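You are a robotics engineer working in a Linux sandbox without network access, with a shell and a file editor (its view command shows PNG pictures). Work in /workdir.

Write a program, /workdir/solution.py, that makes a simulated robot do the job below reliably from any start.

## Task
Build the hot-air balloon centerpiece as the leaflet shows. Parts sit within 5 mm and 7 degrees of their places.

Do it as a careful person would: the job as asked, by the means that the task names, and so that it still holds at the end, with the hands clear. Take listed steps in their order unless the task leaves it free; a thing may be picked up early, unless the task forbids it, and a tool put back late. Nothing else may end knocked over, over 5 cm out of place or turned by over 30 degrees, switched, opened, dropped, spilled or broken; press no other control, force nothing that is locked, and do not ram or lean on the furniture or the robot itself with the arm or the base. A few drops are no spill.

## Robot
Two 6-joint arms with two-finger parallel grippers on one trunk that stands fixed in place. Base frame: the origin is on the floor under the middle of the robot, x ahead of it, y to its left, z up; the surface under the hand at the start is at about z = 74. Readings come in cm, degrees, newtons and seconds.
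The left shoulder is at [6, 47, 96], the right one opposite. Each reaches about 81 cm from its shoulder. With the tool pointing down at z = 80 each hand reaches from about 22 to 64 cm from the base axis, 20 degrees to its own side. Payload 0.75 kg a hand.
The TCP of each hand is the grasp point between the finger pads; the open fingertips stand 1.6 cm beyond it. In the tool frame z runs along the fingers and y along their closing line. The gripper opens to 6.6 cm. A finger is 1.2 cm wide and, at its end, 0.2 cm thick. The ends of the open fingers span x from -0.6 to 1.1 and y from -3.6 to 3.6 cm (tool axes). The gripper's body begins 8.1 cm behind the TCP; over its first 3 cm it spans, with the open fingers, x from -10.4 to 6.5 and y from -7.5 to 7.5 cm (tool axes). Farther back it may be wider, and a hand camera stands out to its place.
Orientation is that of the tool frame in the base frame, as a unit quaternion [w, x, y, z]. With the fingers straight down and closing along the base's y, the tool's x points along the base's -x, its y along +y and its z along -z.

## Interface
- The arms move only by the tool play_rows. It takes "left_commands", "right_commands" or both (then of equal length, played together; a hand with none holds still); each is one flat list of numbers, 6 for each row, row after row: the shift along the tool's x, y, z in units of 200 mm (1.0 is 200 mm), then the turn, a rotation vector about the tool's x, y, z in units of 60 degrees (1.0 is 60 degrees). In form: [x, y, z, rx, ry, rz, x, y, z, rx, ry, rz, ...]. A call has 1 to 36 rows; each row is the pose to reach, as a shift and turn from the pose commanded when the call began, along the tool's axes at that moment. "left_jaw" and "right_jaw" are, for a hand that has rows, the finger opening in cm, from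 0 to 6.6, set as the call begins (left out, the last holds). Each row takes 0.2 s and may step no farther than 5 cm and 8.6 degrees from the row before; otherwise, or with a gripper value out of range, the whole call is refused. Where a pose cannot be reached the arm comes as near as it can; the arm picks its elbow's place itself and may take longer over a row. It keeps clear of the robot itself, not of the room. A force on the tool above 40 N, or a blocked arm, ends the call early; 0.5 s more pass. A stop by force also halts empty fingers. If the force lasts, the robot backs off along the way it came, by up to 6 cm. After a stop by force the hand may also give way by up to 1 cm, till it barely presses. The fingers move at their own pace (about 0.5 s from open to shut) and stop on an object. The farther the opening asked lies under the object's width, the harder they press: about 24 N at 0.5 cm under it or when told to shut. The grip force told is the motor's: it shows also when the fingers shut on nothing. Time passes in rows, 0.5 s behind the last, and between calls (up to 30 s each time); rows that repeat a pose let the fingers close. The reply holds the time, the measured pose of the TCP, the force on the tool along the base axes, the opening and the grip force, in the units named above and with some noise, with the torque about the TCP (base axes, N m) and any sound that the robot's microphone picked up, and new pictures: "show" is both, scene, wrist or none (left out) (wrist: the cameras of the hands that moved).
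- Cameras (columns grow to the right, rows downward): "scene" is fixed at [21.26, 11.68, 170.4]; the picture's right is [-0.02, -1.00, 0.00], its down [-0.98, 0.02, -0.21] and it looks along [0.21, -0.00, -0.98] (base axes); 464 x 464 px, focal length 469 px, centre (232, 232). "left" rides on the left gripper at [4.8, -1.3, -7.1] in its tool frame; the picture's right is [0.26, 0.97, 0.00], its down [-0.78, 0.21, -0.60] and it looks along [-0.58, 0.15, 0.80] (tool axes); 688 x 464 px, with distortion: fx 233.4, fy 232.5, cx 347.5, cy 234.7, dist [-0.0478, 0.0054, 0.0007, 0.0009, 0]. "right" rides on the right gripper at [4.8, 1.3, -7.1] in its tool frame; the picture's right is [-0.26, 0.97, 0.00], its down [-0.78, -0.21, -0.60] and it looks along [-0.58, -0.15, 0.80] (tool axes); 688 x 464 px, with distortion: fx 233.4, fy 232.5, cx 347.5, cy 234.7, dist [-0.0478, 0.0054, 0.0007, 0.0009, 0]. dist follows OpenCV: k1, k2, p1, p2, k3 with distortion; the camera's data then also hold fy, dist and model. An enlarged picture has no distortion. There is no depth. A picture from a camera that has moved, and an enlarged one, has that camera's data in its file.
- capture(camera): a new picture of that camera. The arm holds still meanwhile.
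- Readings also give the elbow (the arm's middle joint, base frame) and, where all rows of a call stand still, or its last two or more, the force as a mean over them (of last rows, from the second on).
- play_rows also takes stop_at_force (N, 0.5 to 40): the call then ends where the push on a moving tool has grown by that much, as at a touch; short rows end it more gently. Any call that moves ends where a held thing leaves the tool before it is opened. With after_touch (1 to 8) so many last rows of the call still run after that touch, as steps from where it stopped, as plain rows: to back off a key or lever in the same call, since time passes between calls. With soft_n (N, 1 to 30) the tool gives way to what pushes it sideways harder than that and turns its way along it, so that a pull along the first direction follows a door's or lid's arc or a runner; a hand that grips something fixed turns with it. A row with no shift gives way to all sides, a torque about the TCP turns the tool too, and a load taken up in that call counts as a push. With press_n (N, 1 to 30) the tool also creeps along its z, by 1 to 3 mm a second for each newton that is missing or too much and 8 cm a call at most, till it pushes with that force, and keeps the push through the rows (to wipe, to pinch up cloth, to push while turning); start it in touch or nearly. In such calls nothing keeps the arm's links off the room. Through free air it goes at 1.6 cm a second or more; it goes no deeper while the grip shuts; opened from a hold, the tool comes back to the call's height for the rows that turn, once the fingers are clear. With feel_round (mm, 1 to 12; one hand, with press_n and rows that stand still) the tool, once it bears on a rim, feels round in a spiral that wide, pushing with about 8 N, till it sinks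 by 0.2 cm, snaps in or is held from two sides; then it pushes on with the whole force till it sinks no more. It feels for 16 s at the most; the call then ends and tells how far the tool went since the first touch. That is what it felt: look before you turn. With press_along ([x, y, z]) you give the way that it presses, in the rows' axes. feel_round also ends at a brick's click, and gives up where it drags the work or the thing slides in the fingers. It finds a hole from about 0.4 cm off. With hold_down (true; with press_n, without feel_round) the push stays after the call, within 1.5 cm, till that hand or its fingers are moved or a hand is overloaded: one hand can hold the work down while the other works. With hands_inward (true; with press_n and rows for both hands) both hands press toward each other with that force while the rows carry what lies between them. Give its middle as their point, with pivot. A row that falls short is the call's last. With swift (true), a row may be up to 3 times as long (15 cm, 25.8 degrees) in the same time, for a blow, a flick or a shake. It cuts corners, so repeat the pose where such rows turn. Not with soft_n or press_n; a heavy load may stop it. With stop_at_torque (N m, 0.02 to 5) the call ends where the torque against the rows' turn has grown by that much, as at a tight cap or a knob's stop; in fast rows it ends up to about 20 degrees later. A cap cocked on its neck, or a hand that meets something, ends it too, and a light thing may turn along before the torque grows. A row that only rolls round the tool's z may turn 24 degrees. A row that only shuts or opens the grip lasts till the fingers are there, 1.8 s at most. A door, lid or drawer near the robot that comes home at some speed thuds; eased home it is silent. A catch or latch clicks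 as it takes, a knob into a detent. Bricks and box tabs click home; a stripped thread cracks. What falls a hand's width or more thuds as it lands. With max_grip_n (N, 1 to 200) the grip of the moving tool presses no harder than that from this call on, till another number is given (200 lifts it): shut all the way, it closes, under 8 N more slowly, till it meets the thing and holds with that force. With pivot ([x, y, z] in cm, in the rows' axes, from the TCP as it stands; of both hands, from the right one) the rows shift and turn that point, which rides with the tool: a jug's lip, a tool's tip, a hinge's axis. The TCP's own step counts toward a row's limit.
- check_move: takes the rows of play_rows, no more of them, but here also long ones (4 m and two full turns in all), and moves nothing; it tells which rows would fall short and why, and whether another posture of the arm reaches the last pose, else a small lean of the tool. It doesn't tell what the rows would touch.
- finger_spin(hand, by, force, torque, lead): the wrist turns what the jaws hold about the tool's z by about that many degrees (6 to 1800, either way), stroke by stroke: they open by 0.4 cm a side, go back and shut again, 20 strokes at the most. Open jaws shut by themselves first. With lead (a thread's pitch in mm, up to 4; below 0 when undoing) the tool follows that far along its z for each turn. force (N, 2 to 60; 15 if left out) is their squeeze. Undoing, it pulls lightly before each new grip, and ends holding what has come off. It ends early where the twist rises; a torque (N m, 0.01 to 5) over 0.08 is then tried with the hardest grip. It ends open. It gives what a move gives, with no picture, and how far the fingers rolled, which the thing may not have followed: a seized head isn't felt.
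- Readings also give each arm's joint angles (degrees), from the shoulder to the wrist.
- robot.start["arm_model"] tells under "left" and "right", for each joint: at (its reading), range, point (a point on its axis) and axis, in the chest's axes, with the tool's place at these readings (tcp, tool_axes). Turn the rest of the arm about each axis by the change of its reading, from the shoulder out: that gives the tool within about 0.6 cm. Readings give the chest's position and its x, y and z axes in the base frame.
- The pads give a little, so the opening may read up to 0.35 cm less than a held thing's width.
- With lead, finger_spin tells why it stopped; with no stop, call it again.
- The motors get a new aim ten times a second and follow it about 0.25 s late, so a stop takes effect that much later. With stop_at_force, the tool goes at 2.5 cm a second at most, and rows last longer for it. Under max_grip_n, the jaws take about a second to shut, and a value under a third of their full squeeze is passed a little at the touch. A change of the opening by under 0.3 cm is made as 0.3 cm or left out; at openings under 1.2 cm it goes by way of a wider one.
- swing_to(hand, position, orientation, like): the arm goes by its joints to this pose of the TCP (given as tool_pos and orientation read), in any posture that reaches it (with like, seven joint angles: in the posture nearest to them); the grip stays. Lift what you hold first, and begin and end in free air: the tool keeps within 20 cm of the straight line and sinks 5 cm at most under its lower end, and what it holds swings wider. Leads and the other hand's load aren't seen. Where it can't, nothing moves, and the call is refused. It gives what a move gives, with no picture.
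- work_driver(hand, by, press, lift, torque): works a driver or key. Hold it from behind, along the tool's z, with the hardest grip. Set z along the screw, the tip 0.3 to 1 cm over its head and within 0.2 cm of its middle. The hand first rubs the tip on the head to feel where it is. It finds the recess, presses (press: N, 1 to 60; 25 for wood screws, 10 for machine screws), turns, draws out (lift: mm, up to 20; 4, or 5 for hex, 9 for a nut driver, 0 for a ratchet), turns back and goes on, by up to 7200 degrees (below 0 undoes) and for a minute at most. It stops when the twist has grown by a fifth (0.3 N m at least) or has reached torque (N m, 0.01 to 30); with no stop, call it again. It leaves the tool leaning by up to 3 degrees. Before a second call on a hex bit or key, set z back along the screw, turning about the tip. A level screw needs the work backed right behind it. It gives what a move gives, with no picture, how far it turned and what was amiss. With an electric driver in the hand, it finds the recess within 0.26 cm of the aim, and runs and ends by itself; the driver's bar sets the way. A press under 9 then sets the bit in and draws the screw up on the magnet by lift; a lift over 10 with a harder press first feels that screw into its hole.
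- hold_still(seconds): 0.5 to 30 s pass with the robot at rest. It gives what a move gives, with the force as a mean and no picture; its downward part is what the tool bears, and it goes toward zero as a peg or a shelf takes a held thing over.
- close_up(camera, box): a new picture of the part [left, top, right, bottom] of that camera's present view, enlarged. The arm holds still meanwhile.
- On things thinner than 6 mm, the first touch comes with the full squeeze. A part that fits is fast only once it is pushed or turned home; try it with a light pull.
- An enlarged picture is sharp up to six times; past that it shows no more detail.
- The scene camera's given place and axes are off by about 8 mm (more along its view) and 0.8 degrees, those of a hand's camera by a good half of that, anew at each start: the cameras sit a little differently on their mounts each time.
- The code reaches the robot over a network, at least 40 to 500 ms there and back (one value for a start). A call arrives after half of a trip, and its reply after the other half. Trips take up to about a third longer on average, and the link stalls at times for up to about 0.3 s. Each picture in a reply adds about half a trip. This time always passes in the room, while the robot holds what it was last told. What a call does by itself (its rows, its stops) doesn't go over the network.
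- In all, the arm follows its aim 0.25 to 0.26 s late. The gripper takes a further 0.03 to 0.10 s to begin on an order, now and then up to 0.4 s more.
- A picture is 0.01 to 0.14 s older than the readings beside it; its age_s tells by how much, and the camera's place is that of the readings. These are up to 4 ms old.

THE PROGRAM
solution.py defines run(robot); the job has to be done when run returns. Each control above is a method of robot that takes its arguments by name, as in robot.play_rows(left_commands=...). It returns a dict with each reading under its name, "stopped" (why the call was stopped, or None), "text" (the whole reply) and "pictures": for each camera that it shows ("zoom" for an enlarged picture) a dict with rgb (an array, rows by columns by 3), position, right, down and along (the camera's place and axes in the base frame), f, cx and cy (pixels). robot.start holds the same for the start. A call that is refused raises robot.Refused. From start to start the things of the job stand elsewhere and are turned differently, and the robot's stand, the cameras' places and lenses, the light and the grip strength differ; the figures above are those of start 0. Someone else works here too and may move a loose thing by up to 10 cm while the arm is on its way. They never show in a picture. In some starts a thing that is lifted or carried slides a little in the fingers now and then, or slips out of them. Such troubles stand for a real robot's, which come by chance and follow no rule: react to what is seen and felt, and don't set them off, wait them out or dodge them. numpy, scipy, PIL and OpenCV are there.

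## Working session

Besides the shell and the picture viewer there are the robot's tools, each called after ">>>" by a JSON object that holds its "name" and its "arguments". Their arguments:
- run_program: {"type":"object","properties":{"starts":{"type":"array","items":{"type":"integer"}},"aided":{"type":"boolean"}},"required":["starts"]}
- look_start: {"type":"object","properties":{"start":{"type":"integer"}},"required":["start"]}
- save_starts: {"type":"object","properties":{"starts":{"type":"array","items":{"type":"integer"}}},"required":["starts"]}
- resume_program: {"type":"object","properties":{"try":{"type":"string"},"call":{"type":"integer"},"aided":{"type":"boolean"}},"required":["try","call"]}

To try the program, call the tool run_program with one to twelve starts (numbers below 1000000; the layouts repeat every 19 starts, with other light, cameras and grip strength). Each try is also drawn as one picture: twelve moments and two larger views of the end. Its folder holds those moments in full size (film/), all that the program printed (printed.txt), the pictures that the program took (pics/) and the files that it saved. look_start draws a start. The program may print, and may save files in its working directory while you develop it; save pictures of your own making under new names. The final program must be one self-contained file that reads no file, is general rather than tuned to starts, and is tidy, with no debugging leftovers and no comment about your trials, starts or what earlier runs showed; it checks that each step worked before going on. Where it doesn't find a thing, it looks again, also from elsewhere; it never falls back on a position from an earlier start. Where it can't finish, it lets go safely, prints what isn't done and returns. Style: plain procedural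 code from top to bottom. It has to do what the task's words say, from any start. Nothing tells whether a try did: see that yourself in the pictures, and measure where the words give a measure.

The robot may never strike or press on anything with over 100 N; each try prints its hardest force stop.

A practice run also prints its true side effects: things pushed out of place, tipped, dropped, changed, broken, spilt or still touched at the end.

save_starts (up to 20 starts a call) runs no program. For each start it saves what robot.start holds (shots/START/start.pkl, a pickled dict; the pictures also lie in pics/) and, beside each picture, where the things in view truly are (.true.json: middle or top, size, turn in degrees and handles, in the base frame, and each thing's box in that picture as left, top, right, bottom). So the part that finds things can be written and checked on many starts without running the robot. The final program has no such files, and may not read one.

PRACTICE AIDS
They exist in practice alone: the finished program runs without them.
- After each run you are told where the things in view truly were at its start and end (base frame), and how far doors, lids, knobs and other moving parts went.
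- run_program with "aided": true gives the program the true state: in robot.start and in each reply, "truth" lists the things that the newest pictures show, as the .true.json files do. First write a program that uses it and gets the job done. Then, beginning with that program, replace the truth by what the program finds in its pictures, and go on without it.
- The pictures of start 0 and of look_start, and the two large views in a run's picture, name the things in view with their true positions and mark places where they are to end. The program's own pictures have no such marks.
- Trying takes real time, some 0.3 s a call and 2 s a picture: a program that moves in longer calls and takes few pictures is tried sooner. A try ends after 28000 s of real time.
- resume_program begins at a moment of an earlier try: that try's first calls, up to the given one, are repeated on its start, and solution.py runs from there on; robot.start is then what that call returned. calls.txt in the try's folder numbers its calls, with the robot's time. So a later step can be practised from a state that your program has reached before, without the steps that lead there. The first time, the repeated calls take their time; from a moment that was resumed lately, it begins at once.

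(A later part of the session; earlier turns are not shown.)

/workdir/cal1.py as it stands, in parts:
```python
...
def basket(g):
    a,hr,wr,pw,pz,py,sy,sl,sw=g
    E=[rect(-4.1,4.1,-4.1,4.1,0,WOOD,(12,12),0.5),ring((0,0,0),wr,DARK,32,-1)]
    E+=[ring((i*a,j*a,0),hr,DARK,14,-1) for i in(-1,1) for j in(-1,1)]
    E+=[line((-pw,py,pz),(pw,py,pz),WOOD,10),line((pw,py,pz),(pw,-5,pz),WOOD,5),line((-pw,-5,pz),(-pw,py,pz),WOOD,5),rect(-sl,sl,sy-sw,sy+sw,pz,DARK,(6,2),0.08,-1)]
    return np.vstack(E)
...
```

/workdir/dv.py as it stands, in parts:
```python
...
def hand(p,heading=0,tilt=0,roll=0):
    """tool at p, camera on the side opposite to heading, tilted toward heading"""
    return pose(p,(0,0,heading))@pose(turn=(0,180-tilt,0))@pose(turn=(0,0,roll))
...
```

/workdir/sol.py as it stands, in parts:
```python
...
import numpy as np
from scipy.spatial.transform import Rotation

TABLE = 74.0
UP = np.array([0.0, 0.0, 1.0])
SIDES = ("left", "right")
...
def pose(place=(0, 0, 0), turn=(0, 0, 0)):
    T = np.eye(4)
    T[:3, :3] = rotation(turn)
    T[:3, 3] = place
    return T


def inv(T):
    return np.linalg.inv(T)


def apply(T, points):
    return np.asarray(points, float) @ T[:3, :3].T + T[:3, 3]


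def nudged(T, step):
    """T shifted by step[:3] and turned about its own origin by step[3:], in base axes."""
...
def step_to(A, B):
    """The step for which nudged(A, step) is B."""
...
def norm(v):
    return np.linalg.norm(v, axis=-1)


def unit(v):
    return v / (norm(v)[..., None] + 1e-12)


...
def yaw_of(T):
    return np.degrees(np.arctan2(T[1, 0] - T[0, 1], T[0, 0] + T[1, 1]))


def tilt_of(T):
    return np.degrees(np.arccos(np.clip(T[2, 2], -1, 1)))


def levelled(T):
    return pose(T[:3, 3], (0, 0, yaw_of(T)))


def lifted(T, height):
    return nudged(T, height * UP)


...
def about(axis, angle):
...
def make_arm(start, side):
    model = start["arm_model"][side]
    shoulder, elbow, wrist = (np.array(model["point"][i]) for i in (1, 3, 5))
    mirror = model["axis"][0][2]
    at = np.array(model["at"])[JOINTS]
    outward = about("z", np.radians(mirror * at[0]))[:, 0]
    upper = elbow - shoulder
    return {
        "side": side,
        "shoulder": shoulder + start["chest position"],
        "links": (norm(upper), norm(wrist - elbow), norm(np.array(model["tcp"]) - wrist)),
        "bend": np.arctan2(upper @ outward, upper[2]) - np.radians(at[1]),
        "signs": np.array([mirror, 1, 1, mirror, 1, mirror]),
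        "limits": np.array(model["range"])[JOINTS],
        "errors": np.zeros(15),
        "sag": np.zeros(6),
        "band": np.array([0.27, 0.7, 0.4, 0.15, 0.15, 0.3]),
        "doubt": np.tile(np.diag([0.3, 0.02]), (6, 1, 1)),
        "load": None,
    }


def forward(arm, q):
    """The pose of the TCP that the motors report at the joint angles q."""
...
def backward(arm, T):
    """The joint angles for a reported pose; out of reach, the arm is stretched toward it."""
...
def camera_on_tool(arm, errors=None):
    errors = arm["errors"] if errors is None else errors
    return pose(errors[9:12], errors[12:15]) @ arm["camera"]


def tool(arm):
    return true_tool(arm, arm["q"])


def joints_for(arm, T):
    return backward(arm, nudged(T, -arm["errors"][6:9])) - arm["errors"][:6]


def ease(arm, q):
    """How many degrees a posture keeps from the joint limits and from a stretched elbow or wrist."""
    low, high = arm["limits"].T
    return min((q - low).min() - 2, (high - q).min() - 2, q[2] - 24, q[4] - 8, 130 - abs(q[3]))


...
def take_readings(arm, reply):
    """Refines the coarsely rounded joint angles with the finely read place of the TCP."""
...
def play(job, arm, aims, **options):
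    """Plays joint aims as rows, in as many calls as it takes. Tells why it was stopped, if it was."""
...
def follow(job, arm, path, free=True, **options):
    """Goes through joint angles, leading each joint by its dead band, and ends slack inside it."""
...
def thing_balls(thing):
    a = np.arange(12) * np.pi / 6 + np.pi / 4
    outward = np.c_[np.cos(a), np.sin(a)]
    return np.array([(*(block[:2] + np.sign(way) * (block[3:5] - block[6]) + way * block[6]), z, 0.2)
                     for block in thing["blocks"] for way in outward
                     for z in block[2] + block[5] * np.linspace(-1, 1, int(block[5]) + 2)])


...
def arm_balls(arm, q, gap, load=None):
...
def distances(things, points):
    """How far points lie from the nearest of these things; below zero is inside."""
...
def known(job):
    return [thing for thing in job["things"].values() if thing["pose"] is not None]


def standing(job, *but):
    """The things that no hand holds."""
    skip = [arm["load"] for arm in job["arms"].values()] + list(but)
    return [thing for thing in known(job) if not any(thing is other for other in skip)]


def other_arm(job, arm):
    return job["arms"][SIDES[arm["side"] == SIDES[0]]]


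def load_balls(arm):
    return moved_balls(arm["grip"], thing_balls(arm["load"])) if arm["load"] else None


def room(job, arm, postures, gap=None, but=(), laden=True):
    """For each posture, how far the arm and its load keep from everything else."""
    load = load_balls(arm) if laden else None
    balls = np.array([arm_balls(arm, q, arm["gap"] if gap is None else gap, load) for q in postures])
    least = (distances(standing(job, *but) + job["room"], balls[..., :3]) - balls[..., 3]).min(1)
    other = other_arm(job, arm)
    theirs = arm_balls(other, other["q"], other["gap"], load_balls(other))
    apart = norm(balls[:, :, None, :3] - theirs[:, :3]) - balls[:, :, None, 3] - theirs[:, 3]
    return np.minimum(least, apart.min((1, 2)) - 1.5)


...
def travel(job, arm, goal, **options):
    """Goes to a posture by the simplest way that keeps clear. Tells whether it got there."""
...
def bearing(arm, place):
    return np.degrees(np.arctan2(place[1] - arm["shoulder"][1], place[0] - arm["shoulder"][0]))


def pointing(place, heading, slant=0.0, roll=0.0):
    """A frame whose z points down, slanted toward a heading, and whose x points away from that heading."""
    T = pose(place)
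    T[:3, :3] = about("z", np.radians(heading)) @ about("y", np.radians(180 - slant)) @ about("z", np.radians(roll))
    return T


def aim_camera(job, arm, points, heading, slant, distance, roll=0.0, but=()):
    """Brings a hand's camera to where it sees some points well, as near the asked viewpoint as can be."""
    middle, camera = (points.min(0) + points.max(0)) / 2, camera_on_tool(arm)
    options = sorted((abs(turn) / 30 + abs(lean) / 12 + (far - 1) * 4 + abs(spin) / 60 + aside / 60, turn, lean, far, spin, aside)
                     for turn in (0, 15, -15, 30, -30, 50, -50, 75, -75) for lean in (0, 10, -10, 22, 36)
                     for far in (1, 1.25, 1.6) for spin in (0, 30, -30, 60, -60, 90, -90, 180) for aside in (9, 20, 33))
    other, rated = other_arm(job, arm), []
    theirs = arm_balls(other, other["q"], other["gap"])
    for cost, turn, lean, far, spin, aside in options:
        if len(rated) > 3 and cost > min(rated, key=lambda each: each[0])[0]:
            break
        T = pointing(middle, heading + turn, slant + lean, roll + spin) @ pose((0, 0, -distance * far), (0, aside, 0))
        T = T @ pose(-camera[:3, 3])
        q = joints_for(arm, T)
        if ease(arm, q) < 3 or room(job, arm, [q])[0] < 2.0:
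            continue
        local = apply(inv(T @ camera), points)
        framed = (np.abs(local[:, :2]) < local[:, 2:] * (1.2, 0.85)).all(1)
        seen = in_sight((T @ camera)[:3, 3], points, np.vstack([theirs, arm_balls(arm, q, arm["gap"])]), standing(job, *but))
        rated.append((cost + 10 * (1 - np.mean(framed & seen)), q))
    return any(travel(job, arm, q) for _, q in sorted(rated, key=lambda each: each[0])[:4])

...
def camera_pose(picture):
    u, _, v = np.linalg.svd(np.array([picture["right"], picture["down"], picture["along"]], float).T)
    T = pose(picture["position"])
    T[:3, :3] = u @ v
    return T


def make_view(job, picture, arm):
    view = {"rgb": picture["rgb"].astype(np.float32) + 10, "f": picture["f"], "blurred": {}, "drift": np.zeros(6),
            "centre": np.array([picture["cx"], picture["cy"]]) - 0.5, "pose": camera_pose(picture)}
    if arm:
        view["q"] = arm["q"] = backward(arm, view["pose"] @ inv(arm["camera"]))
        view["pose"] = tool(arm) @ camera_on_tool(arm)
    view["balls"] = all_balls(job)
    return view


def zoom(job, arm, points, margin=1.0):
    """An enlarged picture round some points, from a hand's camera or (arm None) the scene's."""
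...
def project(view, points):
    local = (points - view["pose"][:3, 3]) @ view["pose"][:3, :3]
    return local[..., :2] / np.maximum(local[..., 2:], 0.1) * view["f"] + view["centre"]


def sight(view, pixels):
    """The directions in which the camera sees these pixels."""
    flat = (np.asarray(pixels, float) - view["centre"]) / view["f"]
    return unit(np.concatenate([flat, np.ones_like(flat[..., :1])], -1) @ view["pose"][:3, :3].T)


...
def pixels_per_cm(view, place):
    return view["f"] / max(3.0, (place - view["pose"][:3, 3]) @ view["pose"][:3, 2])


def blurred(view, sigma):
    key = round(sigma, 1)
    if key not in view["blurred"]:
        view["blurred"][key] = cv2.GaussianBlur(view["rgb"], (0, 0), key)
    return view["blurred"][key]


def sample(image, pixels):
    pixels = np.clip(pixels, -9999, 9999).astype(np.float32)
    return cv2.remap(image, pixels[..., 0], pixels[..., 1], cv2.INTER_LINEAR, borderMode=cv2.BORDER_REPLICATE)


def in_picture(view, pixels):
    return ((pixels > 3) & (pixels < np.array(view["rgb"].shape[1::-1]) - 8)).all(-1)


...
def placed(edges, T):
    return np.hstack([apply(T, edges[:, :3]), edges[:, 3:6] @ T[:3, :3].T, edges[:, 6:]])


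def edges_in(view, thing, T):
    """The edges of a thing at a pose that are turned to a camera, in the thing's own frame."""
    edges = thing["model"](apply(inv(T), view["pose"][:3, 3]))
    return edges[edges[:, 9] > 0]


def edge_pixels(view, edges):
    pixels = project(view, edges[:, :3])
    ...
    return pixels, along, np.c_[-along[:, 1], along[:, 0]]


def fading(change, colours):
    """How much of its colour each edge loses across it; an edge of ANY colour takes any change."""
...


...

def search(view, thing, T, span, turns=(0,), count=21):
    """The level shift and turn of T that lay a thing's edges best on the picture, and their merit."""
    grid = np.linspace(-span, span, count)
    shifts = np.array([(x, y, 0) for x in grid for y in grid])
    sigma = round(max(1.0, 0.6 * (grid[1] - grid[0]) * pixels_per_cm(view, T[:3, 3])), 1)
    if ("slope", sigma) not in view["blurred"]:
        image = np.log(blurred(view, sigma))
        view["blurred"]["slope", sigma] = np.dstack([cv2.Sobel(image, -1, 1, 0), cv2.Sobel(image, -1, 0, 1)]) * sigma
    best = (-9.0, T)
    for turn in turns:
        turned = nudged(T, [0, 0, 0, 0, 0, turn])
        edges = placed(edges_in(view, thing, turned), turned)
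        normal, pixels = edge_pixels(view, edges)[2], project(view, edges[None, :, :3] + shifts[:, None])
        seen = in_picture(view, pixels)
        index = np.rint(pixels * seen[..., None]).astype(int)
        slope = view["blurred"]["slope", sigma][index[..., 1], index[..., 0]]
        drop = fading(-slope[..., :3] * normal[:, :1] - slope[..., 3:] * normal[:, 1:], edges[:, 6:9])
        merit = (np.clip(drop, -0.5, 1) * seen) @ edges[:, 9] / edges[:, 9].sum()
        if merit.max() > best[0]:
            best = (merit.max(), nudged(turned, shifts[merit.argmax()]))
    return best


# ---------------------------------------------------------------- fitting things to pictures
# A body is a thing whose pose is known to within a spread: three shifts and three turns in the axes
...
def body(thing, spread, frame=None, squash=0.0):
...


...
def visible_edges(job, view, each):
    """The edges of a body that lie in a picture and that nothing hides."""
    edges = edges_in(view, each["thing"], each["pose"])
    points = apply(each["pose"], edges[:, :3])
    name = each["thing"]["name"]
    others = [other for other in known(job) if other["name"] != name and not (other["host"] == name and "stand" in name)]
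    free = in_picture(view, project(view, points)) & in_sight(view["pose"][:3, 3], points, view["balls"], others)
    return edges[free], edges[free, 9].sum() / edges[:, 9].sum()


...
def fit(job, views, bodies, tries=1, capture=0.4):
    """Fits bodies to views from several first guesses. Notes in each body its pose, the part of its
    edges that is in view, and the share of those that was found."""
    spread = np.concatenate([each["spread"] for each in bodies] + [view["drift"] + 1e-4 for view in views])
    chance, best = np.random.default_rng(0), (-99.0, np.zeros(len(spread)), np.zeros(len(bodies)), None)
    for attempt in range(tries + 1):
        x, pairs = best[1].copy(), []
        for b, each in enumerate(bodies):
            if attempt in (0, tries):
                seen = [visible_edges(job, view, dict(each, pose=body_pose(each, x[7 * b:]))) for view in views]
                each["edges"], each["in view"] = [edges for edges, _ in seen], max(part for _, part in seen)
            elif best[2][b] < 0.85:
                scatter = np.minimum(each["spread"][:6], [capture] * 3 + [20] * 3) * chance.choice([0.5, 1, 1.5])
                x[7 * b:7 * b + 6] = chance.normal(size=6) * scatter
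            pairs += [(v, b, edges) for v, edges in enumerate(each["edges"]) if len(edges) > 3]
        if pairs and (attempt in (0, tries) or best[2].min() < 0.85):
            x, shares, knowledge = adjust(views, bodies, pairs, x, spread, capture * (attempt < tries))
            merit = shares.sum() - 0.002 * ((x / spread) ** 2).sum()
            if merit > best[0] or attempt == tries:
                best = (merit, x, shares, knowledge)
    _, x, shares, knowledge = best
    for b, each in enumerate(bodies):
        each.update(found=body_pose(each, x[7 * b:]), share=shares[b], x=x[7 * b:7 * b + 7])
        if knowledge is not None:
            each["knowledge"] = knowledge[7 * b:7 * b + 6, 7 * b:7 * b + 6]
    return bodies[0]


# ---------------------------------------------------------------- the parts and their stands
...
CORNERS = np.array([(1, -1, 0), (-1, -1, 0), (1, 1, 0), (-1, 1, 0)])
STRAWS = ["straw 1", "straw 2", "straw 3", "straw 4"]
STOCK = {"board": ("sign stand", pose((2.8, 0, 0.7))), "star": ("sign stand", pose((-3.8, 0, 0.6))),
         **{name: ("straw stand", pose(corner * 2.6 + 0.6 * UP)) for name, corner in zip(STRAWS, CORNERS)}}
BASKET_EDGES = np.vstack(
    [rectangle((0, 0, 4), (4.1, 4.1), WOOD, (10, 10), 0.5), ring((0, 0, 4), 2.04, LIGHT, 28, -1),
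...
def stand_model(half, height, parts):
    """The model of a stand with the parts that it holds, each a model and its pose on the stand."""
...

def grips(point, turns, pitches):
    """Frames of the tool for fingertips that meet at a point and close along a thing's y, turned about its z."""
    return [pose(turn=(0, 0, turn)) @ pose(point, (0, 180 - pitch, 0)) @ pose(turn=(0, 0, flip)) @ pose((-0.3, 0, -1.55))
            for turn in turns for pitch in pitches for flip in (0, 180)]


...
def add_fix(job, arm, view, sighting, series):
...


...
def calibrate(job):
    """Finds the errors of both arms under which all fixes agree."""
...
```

```bash
cd /workdir; python3 - <<'E'
import re
def sub(f,a,b,n=1):
    s=open('src/'+f).read(); assert s.count(a)>=1,(f,a); open('src/'+f,'w').write(s.replace(a,b) if n==0 else s.replace(a,b,n))
sub('10_base.py',"from scipy.spatial.transform import Rotation","from scipy.spatial.distance import cdist\nfrom scipy.spatial.transform import Rotation")
sub('10_base.py',"def lifted(T, height):","def turned(T, angle):\n    return nudged(T, (0, 0, 0, 0, 0, angle))\n\n\ndef lifted(T, height):")
sub('20_arm.py','''        "load": None,
''','''        "load": None,
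        "ahead": [],
''')
sub('35_room.py','''def room(job, arm, postures, gap=None, but=(), laden=True):''','''def claimed_balls(arm):
    """The balls of an arm where it is, and in the postures that it is about to take."""
    return np.vstack([arm_balls(arm, q, arm["gap"]) for q in [arm["q"]] + arm["ahead"]])


def room(job, arm, postures, gap=None, but=(), laden=True):''')
sub('35_room.py','''    theirs = arm_balls(other, other["q"], other["gap"], load_balls(other))
    apart = norm(balls[:, :, None, :3] - theirs[:, :3]) - balls[:, :, None, 3] - theirs[:, 3]
    return np.minimum(least, apart.min((1, 2)) - 1.5)''','''    theirs = np.vstack([claimed_balls(other), arm_balls(other, other["q"], other["gap"], load_balls(other))])
    apart = (cdist(balls[..., :3].reshape(-1, 3), theirs[:, :3]) - theirs[:, 3]).min(1).reshape(len(balls), -1)
    return np.minimum(least, (apart - balls[..., 3]).min(1) - 1.5)''')
sub('35_room.py','''    other, rated = other_arm(job, arm), []
    theirs = arm_balls(other, other["q"], other["gap"])
''','''    theirs, rated = claimed_balls(other_arm(job, arm)), []
''')
sub('40_see.py','''        view["pose"] = tool(arm) @ camera_on_tool(arm)
''','''        view["pose"] = tool(arm) @ camera_on_tool(arm)
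    else:
        view["pose"] = nudged(view["pose"], job["scene error"])
''')
sub('40_see.py','''def in_picture(view, pixels):''','''def tint_of(logarithms):
    return logarithms[..., ::2] - logarithms[..., 1:2]


def in_picture(view, pixels):''')
s=open('src/42_edges.py').read()
a=s.index('def search('); b=s.index('# ---------------------------------------------------------------- fitting things')
s=s[:a]+'''def square_grid(span, count):
    return np.array([(x, y, 0) for x in np.linspace(-span, span, count) for y in np.linspace(-span, span, count)])


def edge_merits(view, thing, T, shifts, blur, most=999):
    """How well the edges of a thing lie on a picture blurred by some cm, for each shift from T."""
    sigma = round(max(1.0, blur * pixels_per_cm(view, T[:3, 3])) * 2) / 2
    if ("slope", sigma) not in view["blurred"]:
        image = np.log(blurred(view, sigma))
        view["blurred"]["slope", sigma] = np.dstack([cv2.Sobel(image, -1, 1, 0), cv2.Sobel(image, -1, 0, 1)]) * sigma
    edges = edges_in(view, thing, T)
    edges = placed(edges[::1 + len(edges) // most], T)
    normal, pixels = edge_pixels(view, edges)[2], project(view, edges[None, :, :3] + shifts[:, None])
    seen = in_picture(view, pixels)
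    index = np.rint(pixels * seen[..., None]).astype(int)
    slope = view["blurred"]["slope", sigma][index[..., 1], index[..., 0]]
    drop = fading(-slope[..., :3] * normal[:, :1] - slope[..., 3:] * normal[:, 1:], edges[:, 6:9])
    return (np.clip(drop, -0.5, 1) * seen) @ edges[:, 9] / edges[:, 9].sum()


def search(view, thing, T, span, turns=(0,), count=25):
    """The pose, shifted and turned on the level from T, that lays a thing's edges best on a picture."""
    shifts = square_grid(span, count)
    merits = np.array([edge_merits(view, thing, turned(T, turn), shifts, 1.2 * span / (count - 1)) for turn in turns])
    turn, shift = np.unravel_index(merits.argmax(), merits.shape)
    return nudged(turned(T, turns[turn]), shifts[shift])


'''+s[b:]
s=s.replace('''            each["knowledge"] = knowledge[7 * b:7 * b + 6, 7 * b:7 * b + 6]
''','''            each["knowledge"] = knowledge[7 * b:7 * b + 6, 7 * b:7 * b + 6]
    for v, view in enumerate(views):
        view["found"] = nudged(view["pose"], x[7 * len(bodies) + 6 * v:][:6])
''')
s=s.replace('''    others = [other for other in known(job) if other["name"] != name and not (other["host"] == name and "stand" in name)]
''','''    others = [other for other in known(job) if name not in (other["name"], "stand" in name and other["host"])]
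''')
open('src/42_edges.py','w').write(s)

s=open('src/50_parts.py').read()
a=s.index('def grips(')
s=s[:a]+'''def grips(point, turns, pitches, width, opening, short=0.0):
    """Ways to grip a thing: the tool's frame, the width between the fingers, and their opening before.
    The fingertips meet at a point, or short of it, and close along the thing's y turned about its z."""
    return [(pose(turn=(0, 0, turn)) @ pose(point, (0, 180 - pitch * way, 0)) @ pose(turn=(0, 0, flip))
             @ pose((-0.3, 0, -1.55 - short)), width, opening)
            for turn in turns for pitch in pitches for way in (1, -1)[:1 + bool(pitch)] for flip in (0, 180)]


# What is known of each kind of thing:
#   model, slack        its edges, and by how many cm the thing may differ from them
#   blocks              the room that it takes
#   period, flip        the turn about its z, and any other move, after which it looks the same
#   tint, shade, spot   its red and blue against green, and whether it is lighter than the table, on a ring that
#                       has an inner radius and no longer on one that has an outer radius, both at some height
#   span                how far from such a spot its origin may be
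#   perch, rest         how high above the table it stands at the start, and how it is laid on the table
#   grips, force, soft  how it is gripped and how hard, and its own width there if it gives way
#   lean, leans         how far it leans as it enters its host, and toward which bearings it may lean
#   sweep, dip          how far aside of the opening it begins, and how far its lower edge then hangs down
#   watched             whether the other hand's camera helps to put it in
#   doubt               how far off it may be when it is the host
USUAL = dict(slack=0.0, flip=None, shade=0, span=1.2, perch=0.0, rest=np.eye(4), force=20, soft=0,
             lean=0, leans=(0,), sweep=0, dip=0, watched=True, doubt=(0.3, 0.3, 0.15, 0.4, 0.4, 1.5))
KINDS = {
    "basket": dict(
        model=basket_model, blocks=[(0, 0, 2, 4.1, 4.1, 2, 0.4), (0, -5.95, 0.8, 3, 1.85, 0.8, 0.1)], period=360,
        tint=(0.33, -0.53), spot=(3.0, 6.5, 4), force=30,
        grips=grips((0, 3.07, 2.7), (0, 90, 180, 270), (0, 12, 24), 2.05, 4.0)),
    "board": dict(
        model=board_model, blocks=[(0, 0, 3.7, 2.6, 0.2, 2.7, 0), (0, 0, 0.5, 1.1, 0.2, 0.5, 0)], period=360,
        flip=pose(turn=(0, 0, 180)), tint=(0, 0), spot=(1.9, 4.0, 0), rest=pose((0, 3.2, 0.2), (90, 0, 0)),
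        grips=grips((0, 0, 3.95), (0,), (0, 15, 30, 45), 0.3, 2.2) + grips((0, 0, 5.2), (90,), (45, 60, 75), 4.9, 6.6, 0.15),
        lean=18, leans=(50, 130, 230, 310), sweep=0.42, dip=0.24),
    "cup": dict(
        model=cup_model, slack=0.07, blocks=[(0, 0, 2.5, 2.2, 2.2, 0.9, 2.2), (0, 0, 0.8, 1.9, 1.9, 0.8, 1.9)],
        period=20, tint=(0.03, -0.07), shade=1, spot=(1.0, 3.0, 3.2), force=10, watched=False,
        grips=grips((0, 0, 2.4), (0,), (0, 15, 30, 45), 4.2, 6.6) + grips((0, 0, 2.6), (0,), (60,), 4.2, 6.6)),
    "straw": dict(
        model=straw_model, blocks=[(0, 0, 4.8, 0.5, 0.5, 4.8, 0.5)], period=20, flip=pose((0, 0, 9.6), (0, 180, 0)),
        tint=(-0.6, 0.7), spot=(0.3, 2.0, 0), rest=pose((-4.8, 0, 0.5), (0, 90, 0)),
        grips=grips((0, 0, 7.55), (0,), (0, 15, 30, 45), 0.9, 2.6) + grips((0, 0, 7.55), (0,), (60,), 0.9, 2.6, -0.1),
        lean=18, leans=range(0, 360, 30), sweep=0.3, dip=0.15),
    "collar": dict(
        model=collar_model, blocks=[(0, 0, 1.35, 4, 4, 0.45, 0.9)], period=90, tint=(0.03, -0.07), shade=1,
        spot=(3.0, 6.0, 1.8), grips=grips((0, 2.97, 0.6), (0,), (0, 15, 30, 45), 2.05, 4.0), force=25,
        doubt=(0.3, 0.3, 0.2, 1, 1, 2)),
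    "balloon": dict(
        model=balloon_model, slack=0.05, period=60, tint=(1.15, -0.13), spot=(3.0, 7.0, 10), span=2.8, perch=0.7,
        blocks=[(0, 0, z, r, r, half, r) for z, r, half in [
            (0.65, 1.9, 0.65), (2.15, 2.6, 0.85), (4, 3.9, 1), (7.5, 4.9, 2.5), (10.4, 3.7, 0.4), (11.1, 2.6, 0.3),
            (12.3, 1.1, 0.9)]],
        grips=grips((0, 0, 11.85), (0, 20, 40), (0, 15, 30), 1.8, 4.2) + grips((0, 0, 12.2), (0, 20, 40), (50,), 1.8, 4.2),
        force=6, soft=2.2, lean=8, leans=range(0, 360, 30), sweep=0.3, dip=0.24, doubt=(0.3, 0.3, 0.3, 1.5, 1.5, 3)),
    "star": dict(
        model=star_model, blocks=[(0, 0, 3.9, 1.8, 0.35, 1.7, 0), (0, 0, 1.1, 0.3, 0.3, 1.1, 0.3)], period=180,
        tint=(0.3, -1.2), spot=(0.6, 2.6, 0), rest=pose((0, 2.8, 0.35), (90, 0, 0)),
        grips=grips((0, 0, 3.35), (0,), (0, 15, 30, 45), 0.62, 2.4) + grips((0, 0, 2.7), (90,), (60, 75), 2.1, 4.4)),
    "straw stand": dict(
        model=stand_model((4.5, 4.5), 2.7, [(straw_model, STOCK[name][1]) for name in STRAWS]),
        blocks=[(0, 0, 1.35, 4.5, 4.5, 1.35, 0.3)], period=90, tint=(0.22, -0.28), spot=(3.4, 7.0, 2.7), span=2.5),
    "sign stand": dict(
        model=stand_model((6.5, 2.0), 1.7, [(board_model, STOCK["board"][1]), (star_model, STOCK["star"][1])]),
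        blocks=[(0, 0, 0.85, 6.5, 2.0, 0.85, 0.3)], period=360, tint=(0.22, -0.28), spot=(1.3, 7.0, 1.7), span=4.5),
}


def make_thing(name):
    kind = "straw" if name in STRAWS else name
    host, seat = STOCK.get(name, (None, None))
    return {**USUAL, **KINDS[kind], "blocks": np.array(KINDS[kind]["blocks"], float), "name": name, "kind": kind,
            "pose": None, "host": host, "seat": seat, "series": None, "from above": None}


'''
s=s.replace('''BASKET_EDGES = np.vstack(''','''LOOSE = ("basket", "cup", "collar")

# The leaflet's steps: the part, its host, its pose on the host, and how deep it goes in.
STEPS = [("board", "basket", pose((0, -6.5, 0.5)), 1.1), ("cup", "basket", pose((0, 0, 2.2)), 1.8),
         *[(name, "basket", pose(corner * 2.8 + UP), 3.0) for name, corner in zip(STRAWS, CORNERS)],
         ("collar", "basket", pose((0, 0, 9.7)), 0.9), ("balloon", "collar", pose((0, 0, 0.5)), 1.3),
         ("star", "balloon", pose((0, 0, 11.6)), 1.6)]

BASKET_EDGES = np.vstack(''',1)
open('src/50_parts.py','w').write(s)
E
cat > src/70_find.py <<'E'
# ---------------------------------------------------------------- finding things

STANDING = (0.5, 0.5, 0.12, 0.4, 0.4, 3)


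class Stuck(Exception):
    """The job cannot go on."""


def set_pose(job, thing, T):
    """Notes where a thing is, and with it the parts that sit on it."""
    thing["pose"] = T
    for other in job["things"].values():
        if other["host"] == thing["name"]:
            set_pose(job, other, None if T is None else T @ other["seat"])


def outline(thing, T=None):
    return apply(thing["pose"] if T is None else T, thing_balls(thing)[:, :3])


def table_map(view, height):
    """Points at some height all over the table, and the logarithms of their colours in a picture."""
    xs, ys = np.meshgrid(np.arange(22, 68, 0.25), np.arange(-40, 46, 0.25))
    grid = np.dstack([xs, ys, TABLE + height + 0 * xs])
    return grid, np.log(sample(blurred(view, 0.7), project(view, grid)))


def peaks(grid, values, least):
    """The places on the table where a map has its peaks, highest first."""
    tops = (values == cv2.dilate(values, np.ones((17, 17)))) & (values > least)
    return np.c_[grid[tops][np.argsort(-values[tops]), :2], np.full(tops.sum(), TABLE)]


def tinted_places(job, view, thing):
    """The free places on the table round which a picture has a thing's tint, and has it no farther out."""
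    inner, outer, height = thing["spot"]
    grid, colour = table_map(view, thing["perch"] + height)
    off = norm(tint_of(colour) - thing["tint"]) / (0.15 + 0.3 * norm(thing["tint"]))
    like = np.exp(-off ** 2) * in_picture(view, project(view, grid))
    if thing["shade"]:
        like *= np.clip(2 * (colour[..., 1] - np.median(colour[..., 1])), 0, 1)
    apart = np.hypot(*np.meshgrid(np.arange(-32, 33), np.arange(-32, 33))) * 0.25
    inside, outside = (np.exp(-((apart - radius) / 0.5) ** 2) for radius in (inner, outer))
    places = peaks(grid, cv2.filter2D(like, -1, inside / inside.sum() - outside / outside.sum()), 0.05)
    return places[distances(standing(job), places + UP) > 0][:7]


def recognise(job, arm, view, thing):
    """Seeks a thing that stands anywhere in a picture, and takes a closer look at what is like it."""
    askew = 3.0 if arm else 0.5
    spread, drift = (0.5, 0.5, 0.05, askew, askew, 4), np.abs(np.r_[2.5 * view["pose"][:3, 2], 0.5, 0.5, 0.5])
    turns = np.arange(0, thing["period"], 6.0) if thing["period"] > 20 else (0,)
    for place in tinted_places(job, view, thing):
        guess = dict(thing, pose=search(view, thing, pose(place + thing["perch"] * UP), thing["span"], turns, 15))
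        sighting = fit(job, [dict(view, drift=drift)], [body(guess, spread)], capture=0.6)
        if sighting["share"] < 0.33 or sighting["in view"] < 0.3:
            continue
        closer, best = zoom(job, arm, outline(thing, sighting["found"]), 4), 0.0
        for turn in (0, 90, 180, 270) if thing["period"] == 360 else (0,):
            views = [dict(closer, drift=drift)]
            close = fit(job, views, [body(dict(thing, pose=turned(sighting["found"], turn)), spread)], 4)
            if close["share"] > 0.66 and close["in view"] > 0.6 and close["share"] * close["in view"] > best:
                best = close["share"] * close["in view"]
                set_pose(job, thing, levelled(close["found"]))
                if not arm:
                    thing["from above"] = (closer["pose"] @ inv(views[0]["found"]) @ close["found"])[:3, 3]
        if best:
            return


def park(job, arm):
    outward = np.sign(arm["shoulder"][1])
    q = joints_for(arm, pointing(arm["shoulder"] + (29, 6 * outward, 12), 12 * outward))
    return np.abs(q - arm["q"]).max() < 5 or travel(job, arm, q)


def park_both(job):
    for arm in [arm for arm in job["arms"].values() if not park(job, arm)]:
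        park(job, arm)


def patch(x, y, size):
    return np.array([(x, y, TABLE + 2)]) + CORNERS * size


def overviews(job):
    """Pictures of the whole table, one after the other: from the scene's camera, then from the hands'."""
    park_both(job)
    for y in (5, -18, 28):
        yield None, zoom(job, None, patch(44, y, 21), 0)
    for heading, slant in ((40, 25), (75, 35), (10, 10)):
        for arm in job["arms"].values():
            outward = np.sign(arm["shoulder"][1])
            for y in (-18, 0) if outward < 0 else (26, 8):
                if aim_camera(job, arm, patch(45, y, 15), -outward * heading, slant, 38):
                    yield arm, zoom(job, arm, patch(45, y, 18), 0)
            park(job, arm)


def find(job, things):
    """Seeks things all over the table."""
    for thing in things:
        thing["series"] = thing["host"] = None
        set_pose(job, thing, None)
    for arm, view in overviews(job):
        for thing in things:
            if thing["pose"] is None:
                recognise(job, arm, view, thing)
        if all(thing["pose"] is not None for thing in things):
            return
    raise Stuck("I cannot find the " + " and the ".join(thing["kind"] for thing in things if thing["pose"] is None))


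def refine(job, view, thing, span, spread):
    """The sighting of a thing within span of where it is thought to be, or None."""
    sighting = fit(job, [view], [body(thing, spread)])
    for reach, tries in ((span, 1), (min(span, 1.0), 4), (span, 20)):
        if sighting["share"] < 0.78:
            turns = np.arange(-2, 3) * 2.0 * min(reach, 2) if thing["period"] > 20 else (0,)
            guess = dict(thing, pose=search(view, thing, thing["pose"], reach, turns))
            sighting = max(sighting, fit(job, [view], [body(guess, spread)], tries, 0.5), key=lambda each: each["share"])
    return sighting if sighting["share"] > 0.62 and sighting["in view"] > 0.2 else None


def look(job, arm, thing, span=1.0):
    """Looks at a thing from where the hand is, and notes its pose. Tells whether it was seen."""
    sighting = refine(job, zoom(job, arm, outline(thing), span), thing, span, STANDING)
    if sighting:
        set_pose(job, thing, sighting["found"])
    return bool(sighting)


def nearest_arm(job, place):
    """The free arm that is nearest to a place. The other one makes way."""
    arm = min(job["arms"].values(), key=lambda arm: norm(arm["shoulder"] - place) + 999 * bool(arm["load"]))
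    park(job, other_arm(job, arm))
    return arm


def look_around(job, thing):
    """Looks for a thing where it is thought to be, from one side and then another. Tells whether it was seen."""
    points = outline(thing)
    arm = nearest_arm(job, points[0])
    return any(aim_camera(job, arm, points, bearing(arm, points[0]) + turn, slant, 17 + np.ptp(points[:, 2]) / 2, 0, [thing])
               and look(job, arm, thing, 3.5) for turn, slant in ((0, 20), (45, 35)))


# ---------------------------------------------------------------- the survey

def take_fix(job, arm, thing):
    """Looks at a thing that stands level and learns the arm's errors from it. Tells whether it was seen."""
    own = [fix for fix in job["fixes"] if fix["arm"] is arm]
    seen_before = len(own) > 2 and any(fix["series"] is thing["series"] for fix in own)
    span = 1.5 if seen_before else 3.5 if len(own) > 2 else 6.0
    points = np.vstack([outline(thing), apply(thing["pose"], thing["model"](50 * UP)[:, :3])])
    view = zoom(job, arm, points, min(span, 4))
    sighting = refine(job, view, thing, span, (1, 1, 1, 4, 4, 5))
    if not sighting:
        return False
    level = levelled(sighting["found"])
    level[2, 3] = TABLE + thing["perch"]
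    moved = thing["series"] and norm(level[:3, 3] - thing["series"]["pose"][:3, 3]) > 0.7 * span
    if not thing["series"] or moved and thing["kind"] in LOOSE:
        thing["series"] = {"pose": level}
    add_fix(job, arm, view, sighting, thing["series"])
    calibrate(job)
    for each in known(job):
        if each["series"]:
            set_pose(job, each, each["series"]["pose"])
    return True


def study(job, arm, thing, viewpoints):
    """Takes fixes on a thing from viewpoints: (heading against the arm's own, slant, distance, roll)."""
    park(job, other_arm(job, arm))
    misses, seen = 0, 0
    for turn, slant, distance, roll in list(viewpoints) + [(30, 15, 24, 0), (-30, 30, 24, 0), (0, 5, 28, 0)]:
        if seen == len(viewpoints):
            break
        heading = bearing(arm, thing["pose"][:3, 3]) + turn
        if aim_camera(job, arm, outline(thing), heading, slant, distance, roll, [thing]) and take_fix(job, arm, thing):
            seen, misses = seen + 1, 0
        else:
            misses += 1
            if misses == (1 if thing["kind"] in LOOSE else 2):
                thing["from above"], before = None, thing["from above"]
                find(job, [thing])
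    if not seen:
        raise Stuck("I cannot see the " + thing["kind"] + " well")


def fence(job):
    """Keeps the arms off the table, the trunk, and all that may stand beside and behind the parts."""
    points = np.vstack([outline(thing) for thing in known(job)])
    low, high = points.min(0), points.max(0)
    right, left = min(low[1] - 2.5, -33), max(high[1] + 2.5, 42)
    job["room"] = [{"pose": np.eye(4), "blocks": np.array([
        (50, 0, TABLE - 10, 60, 120, 10, 0), (0, 0, 60, 18, 70, 24, 0),
        (60, right - 30, 80, 38, 30, 11, 0), (60, left + 30, 80, 38, 30, 11, 0)])},
        {"pose": pose((high[0] + 0.5, 0, TABLE), (0, 28, 0)), "blocks": np.array([(10, 0, 15, 10, 60, 15, 0)])}]


def survey(job):
    """Finds all things, and with them how far the arms' readings and the scene's camera are off."""
    things = [job["things"][name] for name in ("basket", "collar", "straw stand", "balloon", "sign stand", "cup")]
    find(job, things)
    for arm in job["arms"].values():
        anchor = min(things[2:5], key=lambda thing: norm(arm["shoulder"] - thing["pose"][:3, 3]))
        study(job, arm, anchor, [(0, 15, 26, 0), (0, 15, 24, 80), (0, 15, 24, -80), (30, 40, 26, 0)])
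    for thing in sorted(things, key=lambda thing: thing["pose"][1, 3]):
        if not thing["series"]:
            study(job, nearest_arm(job, thing["pose"][:3, 3]), thing, [(0, 20, 24, 0)])
    errors = [thing["pose"][:3, 3] - thing["from above"] for thing in things if thing["from above"] is not None]
    job["scene error"] = np.median(errors or np.zeros((1, 3)), 0)
    job["things"]["balloon stand"] = {"name": "balloon stand", "series": None, "host": None,
                                      "pose": levelled(job["things"]["balloon"]["pose"]),
                                      "blocks": np.array([(0, 0, 0.3, 4.9, 4.9, 1, 4.9)])}
    fence(job)


E
sed -i '/thing\["from above"\], before = None/d' src/70_find.py
cat > src/75_hunt.py <<'E'
# ---------------------------------------------------------------- finding what was moved or has fallen

def whole_table(job):
    park_both(job)
    return zoom(job, None, patch(45, 3, 36), 0)


def changed_places(job):
    """The places where the scene's camera sees something new since it last saw all things in their places."""
    old, (grid, new) = table_map(job["before"], 1.5)[1], table_map(whole_table(job), 1.5)
    tints = tint_of(new)
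    news = (norm(new - old) > 0.3) & (norm(tints - np.median(tints, (0, 1))) > 0.13)
    return list(peaks(grid, cv2.GaussianBlur(news.astype(np.float32), (0, 0), 9), 0.025)[:3])


def attitudes(thing, tilts):
    """Ways in which a thing can be turned, about ten degrees apart, at these tilts."""
    period = thing["period"]
    for tilt in tilts:
        spins = max(1, int(period * np.sin(np.radians(tilt)) / 15))
        for spin in np.arange(spins) * period / spins:
            for yaw in range(0, 360 if tilt else period, 10):
                yield pose(turn=(0, 0, yaw)) @ pose(turn=(0, tilt, 0)) @ pose(turn=(0, 0, spin))


def ground(job, thing, place):
    """The heights on which a thing would come to lie, in steps of 0.25 cm round a place."""
    columns = (place + square_grid(12, 97))[:, None] + np.arange(0.12, 7, 0.25)[:, None] * UP
    return TABLE + 0.25 * np.cumprod(distances(standing(job, thing), columns) < 0, 1).sum(1).reshape(97, 97)


def fallen_poses(job, views, thing, place, tilts):
    """The poses near a place, on the table or on other things, that lay a thing's edges best on the views."""
    heights, shifts, points, rated = ground(job, thing, place), square_grid(3.2, 17), outline(thing, np.eye(4)), []
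    middle = (points.min(0) + points.max(0)) / 2
    for attitude in attitudes(thing, tilts):
        T = nudged(attitude @ pose(-middle), place)
        moved = apply(T, points[::1 + len(points) // 90]) + shifts[:, None] * (1, 1, 0)
        cells = np.clip(np.rint((moved[..., :2] - place[:2]) * 4 + 48), 0, 96).astype(int)
        shifts[:, 2] = (heights[cells[..., 0], cells[..., 1]] - moved[..., 2]).max(1)
        merits = sum(edge_merits(view, thing, T, shifts, 0.22, 50) for view in views)
        rated.append((merits.max(), nudged(T, shifts[merits.argmax()])))
    return [T for _, T in sorted(rated, key=lambda each: -each[0])[:12]]


def seats_near(job, thing, place):
    """The openings near a place into which a thing may have dropped, as its poses there."""
    seats = [step[:3] for step in STEPS] + [(name, *STOCK[name]) for name in STOCK]
    poses = [job["things"][host]["pose"] @ seat for name, host, seat in seats
             if job["things"][name]["kind"] == thing["kind"] and job["things"][host]["pose"] is not None]
    taken = [other["pose"] for other in standing(job, thing) if other.get("kind") == thing["kind"]]
    return [T for T in poses if norm(T[:2, 3] - place[:2]) < 6 and all(norm(T[:3, 3] - U[:3, 3]) > 1 for U in taken)]


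def hunt(job, thing, place):
    """Looks from three sides for a thing that may lie in any way near a place. Tells whether it is there."""
    set_pose(job, thing, pose(place))
    fence(job)
    arm, views, points = nearest_arm(job, place), [], np.vstack([patch(*place[:2], 4) + z * UP for z in (-1.5, 3)])
    size = np.ptp(outline(thing), axis=0).max()
    for turn, slant in ((0, 10), (50, 35), (-50, 35)):
        if aim_camera(job, arm, points, bearing(arm, place) + turn, slant, 18 + size / 2, 0, [thing]):
            views.append(dict(zoom(job, arm, points, size / 3), drift=np.array([0.1, 0.1, 0.1, 0.2, 0.2, 0.2])))
    best = {"share": 0.0}
    for tilts in ((0, 90), range(10, 160, 10) if thing["period"] <= 20 else range(15, 160, 15)):
        if len(views) > 1 and best["share"] < 0.8:
            for T in seats_near(job, thing, place) + fallen_poses(job, views, thing, place, tilts):
                guess = body(dict(thing, pose=T), (0.5, 0.5, 0.5, 8, 8, 8), pose(outline(thing, T).mean(0)))
                if fit(job, views, [guess], 4, 0.5)["in view"] > 0.4 and guess["share"] > best["share"]:
                    best = guess
    set_pose(job, thing, best["found"] if best["share"] > 0.6 else None)
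    return thing["pose"] is not None


def recover(job, thing, last_place):
    """Seeks a thing where the table has changed, then where it was last, then all over the table."""
    thing["series"] = thing["host"] = None
    set_pose(job, thing, None)
    if not any(hunt(job, thing, place) for place in changed_places(job) + [np.r_[last_place[:2], TABLE]]):
        find(job, [thing])
        if not look_around(job, thing):
            raise Stuck("I cannot see the " + thing["kind"] + " well")


def locate(job, thing):
    """Makes sure where a thing is."""
    if not look_around(job, thing):
        if thing["host"]:
            locate(job, job["things"][thing["host"]])
        if not (thing["host"] and look_around(job, thing)):
            recover(job, thing, thing["pose"][:3, 3])


def review(job):
    """Checks from above that the things that stand loose on the table have stayed in their places."""
    park_both(job)
    job.setdefault("before", whole_table(job))
    for thing in [job["things"][name] for name in LOOSE]:
        if not any(other["host"] == thing["name"] for other in known(job)) and not thing["host"]:
            view = dict(zoom(job, None, outline(thing), 2), drift=np.array([0, 0, 0.7, 0, 0, 0]))
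            if not refine(job, view, thing, 1.0, STANDING):
                locate(job, thing)


E
cat > src/80_handle.py <<'E'
# ---------------------------------------------------------------- picking and setting down

IN_HAND = np.array([0.25, 0.08, 0.25, 1.5, 4, 2])
FINGERTIPS = pose((0.3, 0, 1.0))


def along(job, arm, poses, free=True, step=0.5, **options):
    """Moves the tool through poses in straight lines. Tells why it was stopped, if it was."""
    path, last = [], tool(arm)
    for T in poses:
        leg = step_to(last, T)
        count = int(max(norm(leg[:3]) / step, norm(leg[3:]) / min(4, 20 * step))) + 1
        path += [joints_for(arm, nudged(last, leg * (k + 1) / count)) for k in range(count)]
        last = T
    return follow(job, arm, path, free, **options)


def settle(job, arm, T, point, within, tries):
    """Goes to a pose again and again, till a point that rides with the tool is that near its place."""
    for _ in range(tries):
        if along(job, arm, [T]):
            return False
        if norm((apply(tool(arm), point) - apply(T, point)) * (1, 1, 0.5)) < within:
            break
    return True


def set_jaw(job, arm, opening, force=None):
    options = {arm["side"] + "_jaw": opening, **({"max_grip_n": force} if force else {})}
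    play(job, arm, [backward(arm, arm["command"])] * (10 if force else 4), **options)


def twins(thing, T):
    """The poses in which a thing looks the same as at T."""
    return [T @ pose(turn=(0, 0, angle)) for angle in np.arange(0, 360, thing["period"])]


def easiest(job, arm, thing, grip, options):
    """Of some (cost, pose) of a thing, the one at which the arm grips it best, with room for the open hand."""
    frame, _, opening = grip
    rated = []
    for cost, T in options:
        if (T @ frame)[2, 2] < 0:
            postures = [joints_for(arm, each @ frame @ pose((0, 0, -back))) for each, back in ((T, 0), (T, 4), (lifted(T, 4), 0))]
            margin, q = min(ease(arm, q) for q in postures), postures[0]
            if margin > 1:
                rated.append((cost + max(0, 25 - margin) ** 2 / 200 + abs(q[5]) / 120 + abs(q[3]) / 60, postures, T))
    best = (np.inf, None)
    for cost, postures, T in sorted(rated, key=lambda each: each[0]):
        if cost >= best[0]:
            break
        clear = room(job, arm, postures, opening, [thing], False).min()
        if clear > -0.15:
            best = min(best, (cost + 2 * max(0, 1 - clear) ** 2, T), key=lambda each: each[0])
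    return best


def plan_carry(job, thing, start, goals):
    """The best arm, grip, start and goal for taking a thing from a pose to one of some (cost, pose), or None."""
    flipped = [] if thing["host"] or thing["flip"] is None else [start @ thing["flip"]]
    starts = [(0, T) for each in [start] + flipped for T in twins(thing, each)]
    goals = [(cost, T) for cost, goal in goals for T in twins(thing, goal)]
    best = (np.inf, None)
    for grip in thing["grips"]:
        slant = np.degrees(np.arccos(np.clip(-grip[0][2, 2], -1, 1)))
        for arm in job["arms"].values():
            if slant / 40 < best[0]:
                first, start = easiest(job, arm, thing, grip, starts)
                second, goal = easiest(job, arm, thing, grip, goals if first < best[0] else [])
                best = min(best, (first + second + slant / 40, (arm, grip, start, goal)), key=lambda each: each[0])
    return best[1]


def holds(arm):
    return abs(arm["gap"] - arm["width"]) < 0.2 + 0.2 * arm["width"]


def pictures_of(job, arm, thing, host, watcher):
    points = np.vstack([outline(each) for each in (thing, host) if each])
    views = [zoom(job, arm, points, 0.8)]
    if watcher:
        views.append(dict(zoom(job, watcher, points, 0.8), drift=np.array([0.2, 0.2, 0.2, 0.3, 0.3, 0.3])))
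    return views


def see_load(job, arm, host=None, watcher=None):
    """Looks how a thing lies in the fingers, and where its host is. Tells whether both were seen."""
    thing, guess = arm["load"], host
    set_pose(job, thing, tool(arm) @ arm["grip"])
    views = pictures_of(job, arm, thing, host, watcher)
    squash = max(0.01, 0.9 * (1 - arm["gap"] / thing["soft"])) if thing["soft"] else 0
    for doubt, tries in ((1, 8), (3, 30)):
        bodies = [body(thing, IN_HAND * doubt, tool(arm) @ FINGERTIPS, squash)]
        bodies += [body(guess, np.array(host["doubt"]) * (doubt, doubt, 1, doubt, doubt, doubt))] if host else []
        fit(job, views, bodies, tries)
        if min(each["share"] for each in bodies) > 0.58:
            break
        if host and bodies[1]["share"] < 0.58:
            guess = dict(host, pose=search(views[-1], host, host["pose"], 2.5, (-8, -4, 0, 4, 8)))
    for each, which in zip(bodies, (thing, host)):
        if each["share"] > 0.45:
            set_pose(job, which, each["found"])
    arm["grip"] = inv(tool(arm)) @ thing["pose"]
    return min(each["share"] for each in bodies) > 0.45


def drawn_back(T):
    return [T @ pose((0, 0, -2.5)), lifted(T @ pose((0, 0, -4)), 1)]


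def let_go(job, arm):
    """Opens the fingers without strain in the arm, and draws them back."""
    follow(job, arm, [arm["q"]], False)
    set_jaw(job, arm, arm["opening"])
    set_pose(job, arm["load"], tool(arm) @ arm["grip"])
    arm["load"] = None
    along(job, arm, drawn_back(tool(arm)), step=0.7)


def pick(job, arm, thing, grip):
    """Grips a thing and lifts it. Tells whether the hand holds it."""
    planned, back, fingertips = thing["pose"], pose((0, 0, -4)), FINGERTIPS[:3, 3]
    frame, arm["width"], arm["opening"] = grip
    if not travel(job, arm, joints_for(arm, planned @ frame @ back), **{arm["side"] + "_jaw": arm["opening"]}):
        return False
    if not look(job, arm, thing, 2.0):
        return False
    moved = step_to(planned, thing["pose"])
    if norm(moved[:3]) > 1.2 or norm(moved[3:]) > 8:
        return False
    T = thing["pose"] @ frame
    settle(job, arm, T @ pose((0, 0, -2.6)), fingertips, 0.15, 3)
    there = settle(job, arm, T, fingertips, 0.12, 4) and look(job, arm, thing, 0.5)
    if not there or norm(step_to(thing["pose"] @ frame, tool(arm))[:3]) > 0.6:
        along(job, arm, [T @ back])
        return False
    set_jaw(job, arm, 0, thing["force"])
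    arm["load"], arm["grip"] = thing, inv(tool(arm)) @ thing["pose"]
    if not holds(arm):
        let_go(job, arm)
        return False
    thing["series"] = thing["host"] = None
    along(job, arm, [lifted(tool(arm), 4.0)], False, 0.4)
    if not holds(arm):
        give_up_load(job, arm)
    return bool(arm["load"])


def give_up_load(job, arm):
    """After the load has left the fingers: takes the hand away and seeks it."""
    thing, arm["load"] = arm["load"], None
    last_place = apply(tool(arm) @ arm["grip"], (0, 0, 0))
    set_pose(job, thing, None)
    set_jaw(job, arm, arm["opening"])
    along(job, arm, drawn_back(tool(arm)), step=0.7)
    recover(job, thing, last_place)


def gap_between(thing, T, others):
    """How far a thing at T keeps from others, seen from above."""
    levels = np.array([0.4, 1.3, 3, 7])[:, None, None] * UP + TABLE * UP
    middles = np.array([outline(other).mean(0) for other in others])
    return min(distances(others, outline(thing, T) * (1, 1, 0) + levels).min(),
               distances([dict(thing, pose=T)], middles * (1, 1, 0) + levels).min())


def free_places(thing, others, near, yaws, rest):
    """Some (cost, pose) in which a thing can rest on the table away from others, the nearest to a place first."""
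    spots = sorted((norm(np.array([x, y]) - near[:2]) / 10, x, y) for x in range(30, 52, 2) for y in range(-26, 32, 2))
    places = ((cost, pose((x, y, TABLE), (0, 0, yaw)) @ rest) for cost, x, y in spots for yaw in yaws)
    return list(islice(((cost, T) for cost, T in places if gap_between(thing, T, others) > 3.5), 32))


def take(job, thing, goals):
    """Picks a thing up for one of some (cost, pose); if no hand can take it there, it is first laid down
    elsewhere. Gives the arm that holds it and the pose chosen."""
    for _ in range(8):
        job["before"] = whole_table(job)
        fence(job)
        plan = direct = plan_carry(job, thing, thing["pose"], goals)
        if not direct:
            yaws = range(0, 360, 45) if thing["period"] > 20 or tilt_of(thing["rest"]) > 1 else (0,)
            stops = free_places(thing, standing(job, thing), (38, 0), yaws, thing["rest"])
            plan = plan_carry(job, thing, thing["pose"], [stop for stop in stops if plan_carry(job, thing, stop[1], goals)])
        if not plan:
            raise Stuck("no hand can take the " + thing["kind"] + " to its place")
        arm, grip, start, goal = plan
        set_pose(job, thing, start)
        if not pick(job, arm, thing, grip):
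            locate(job, thing)
        elif direct:
            return arm, goal
        else:
            set_down(job, arm, goal)
    raise Stuck("I cannot pick up the " + thing["kind"])


def carry(job, arm, T):
    """Takes the load to a pose in free air. Tells whether it is there and still held."""
    return travel(job, arm, joints_for(arm, T @ inv(arm["grip"]))) and holds(arm)


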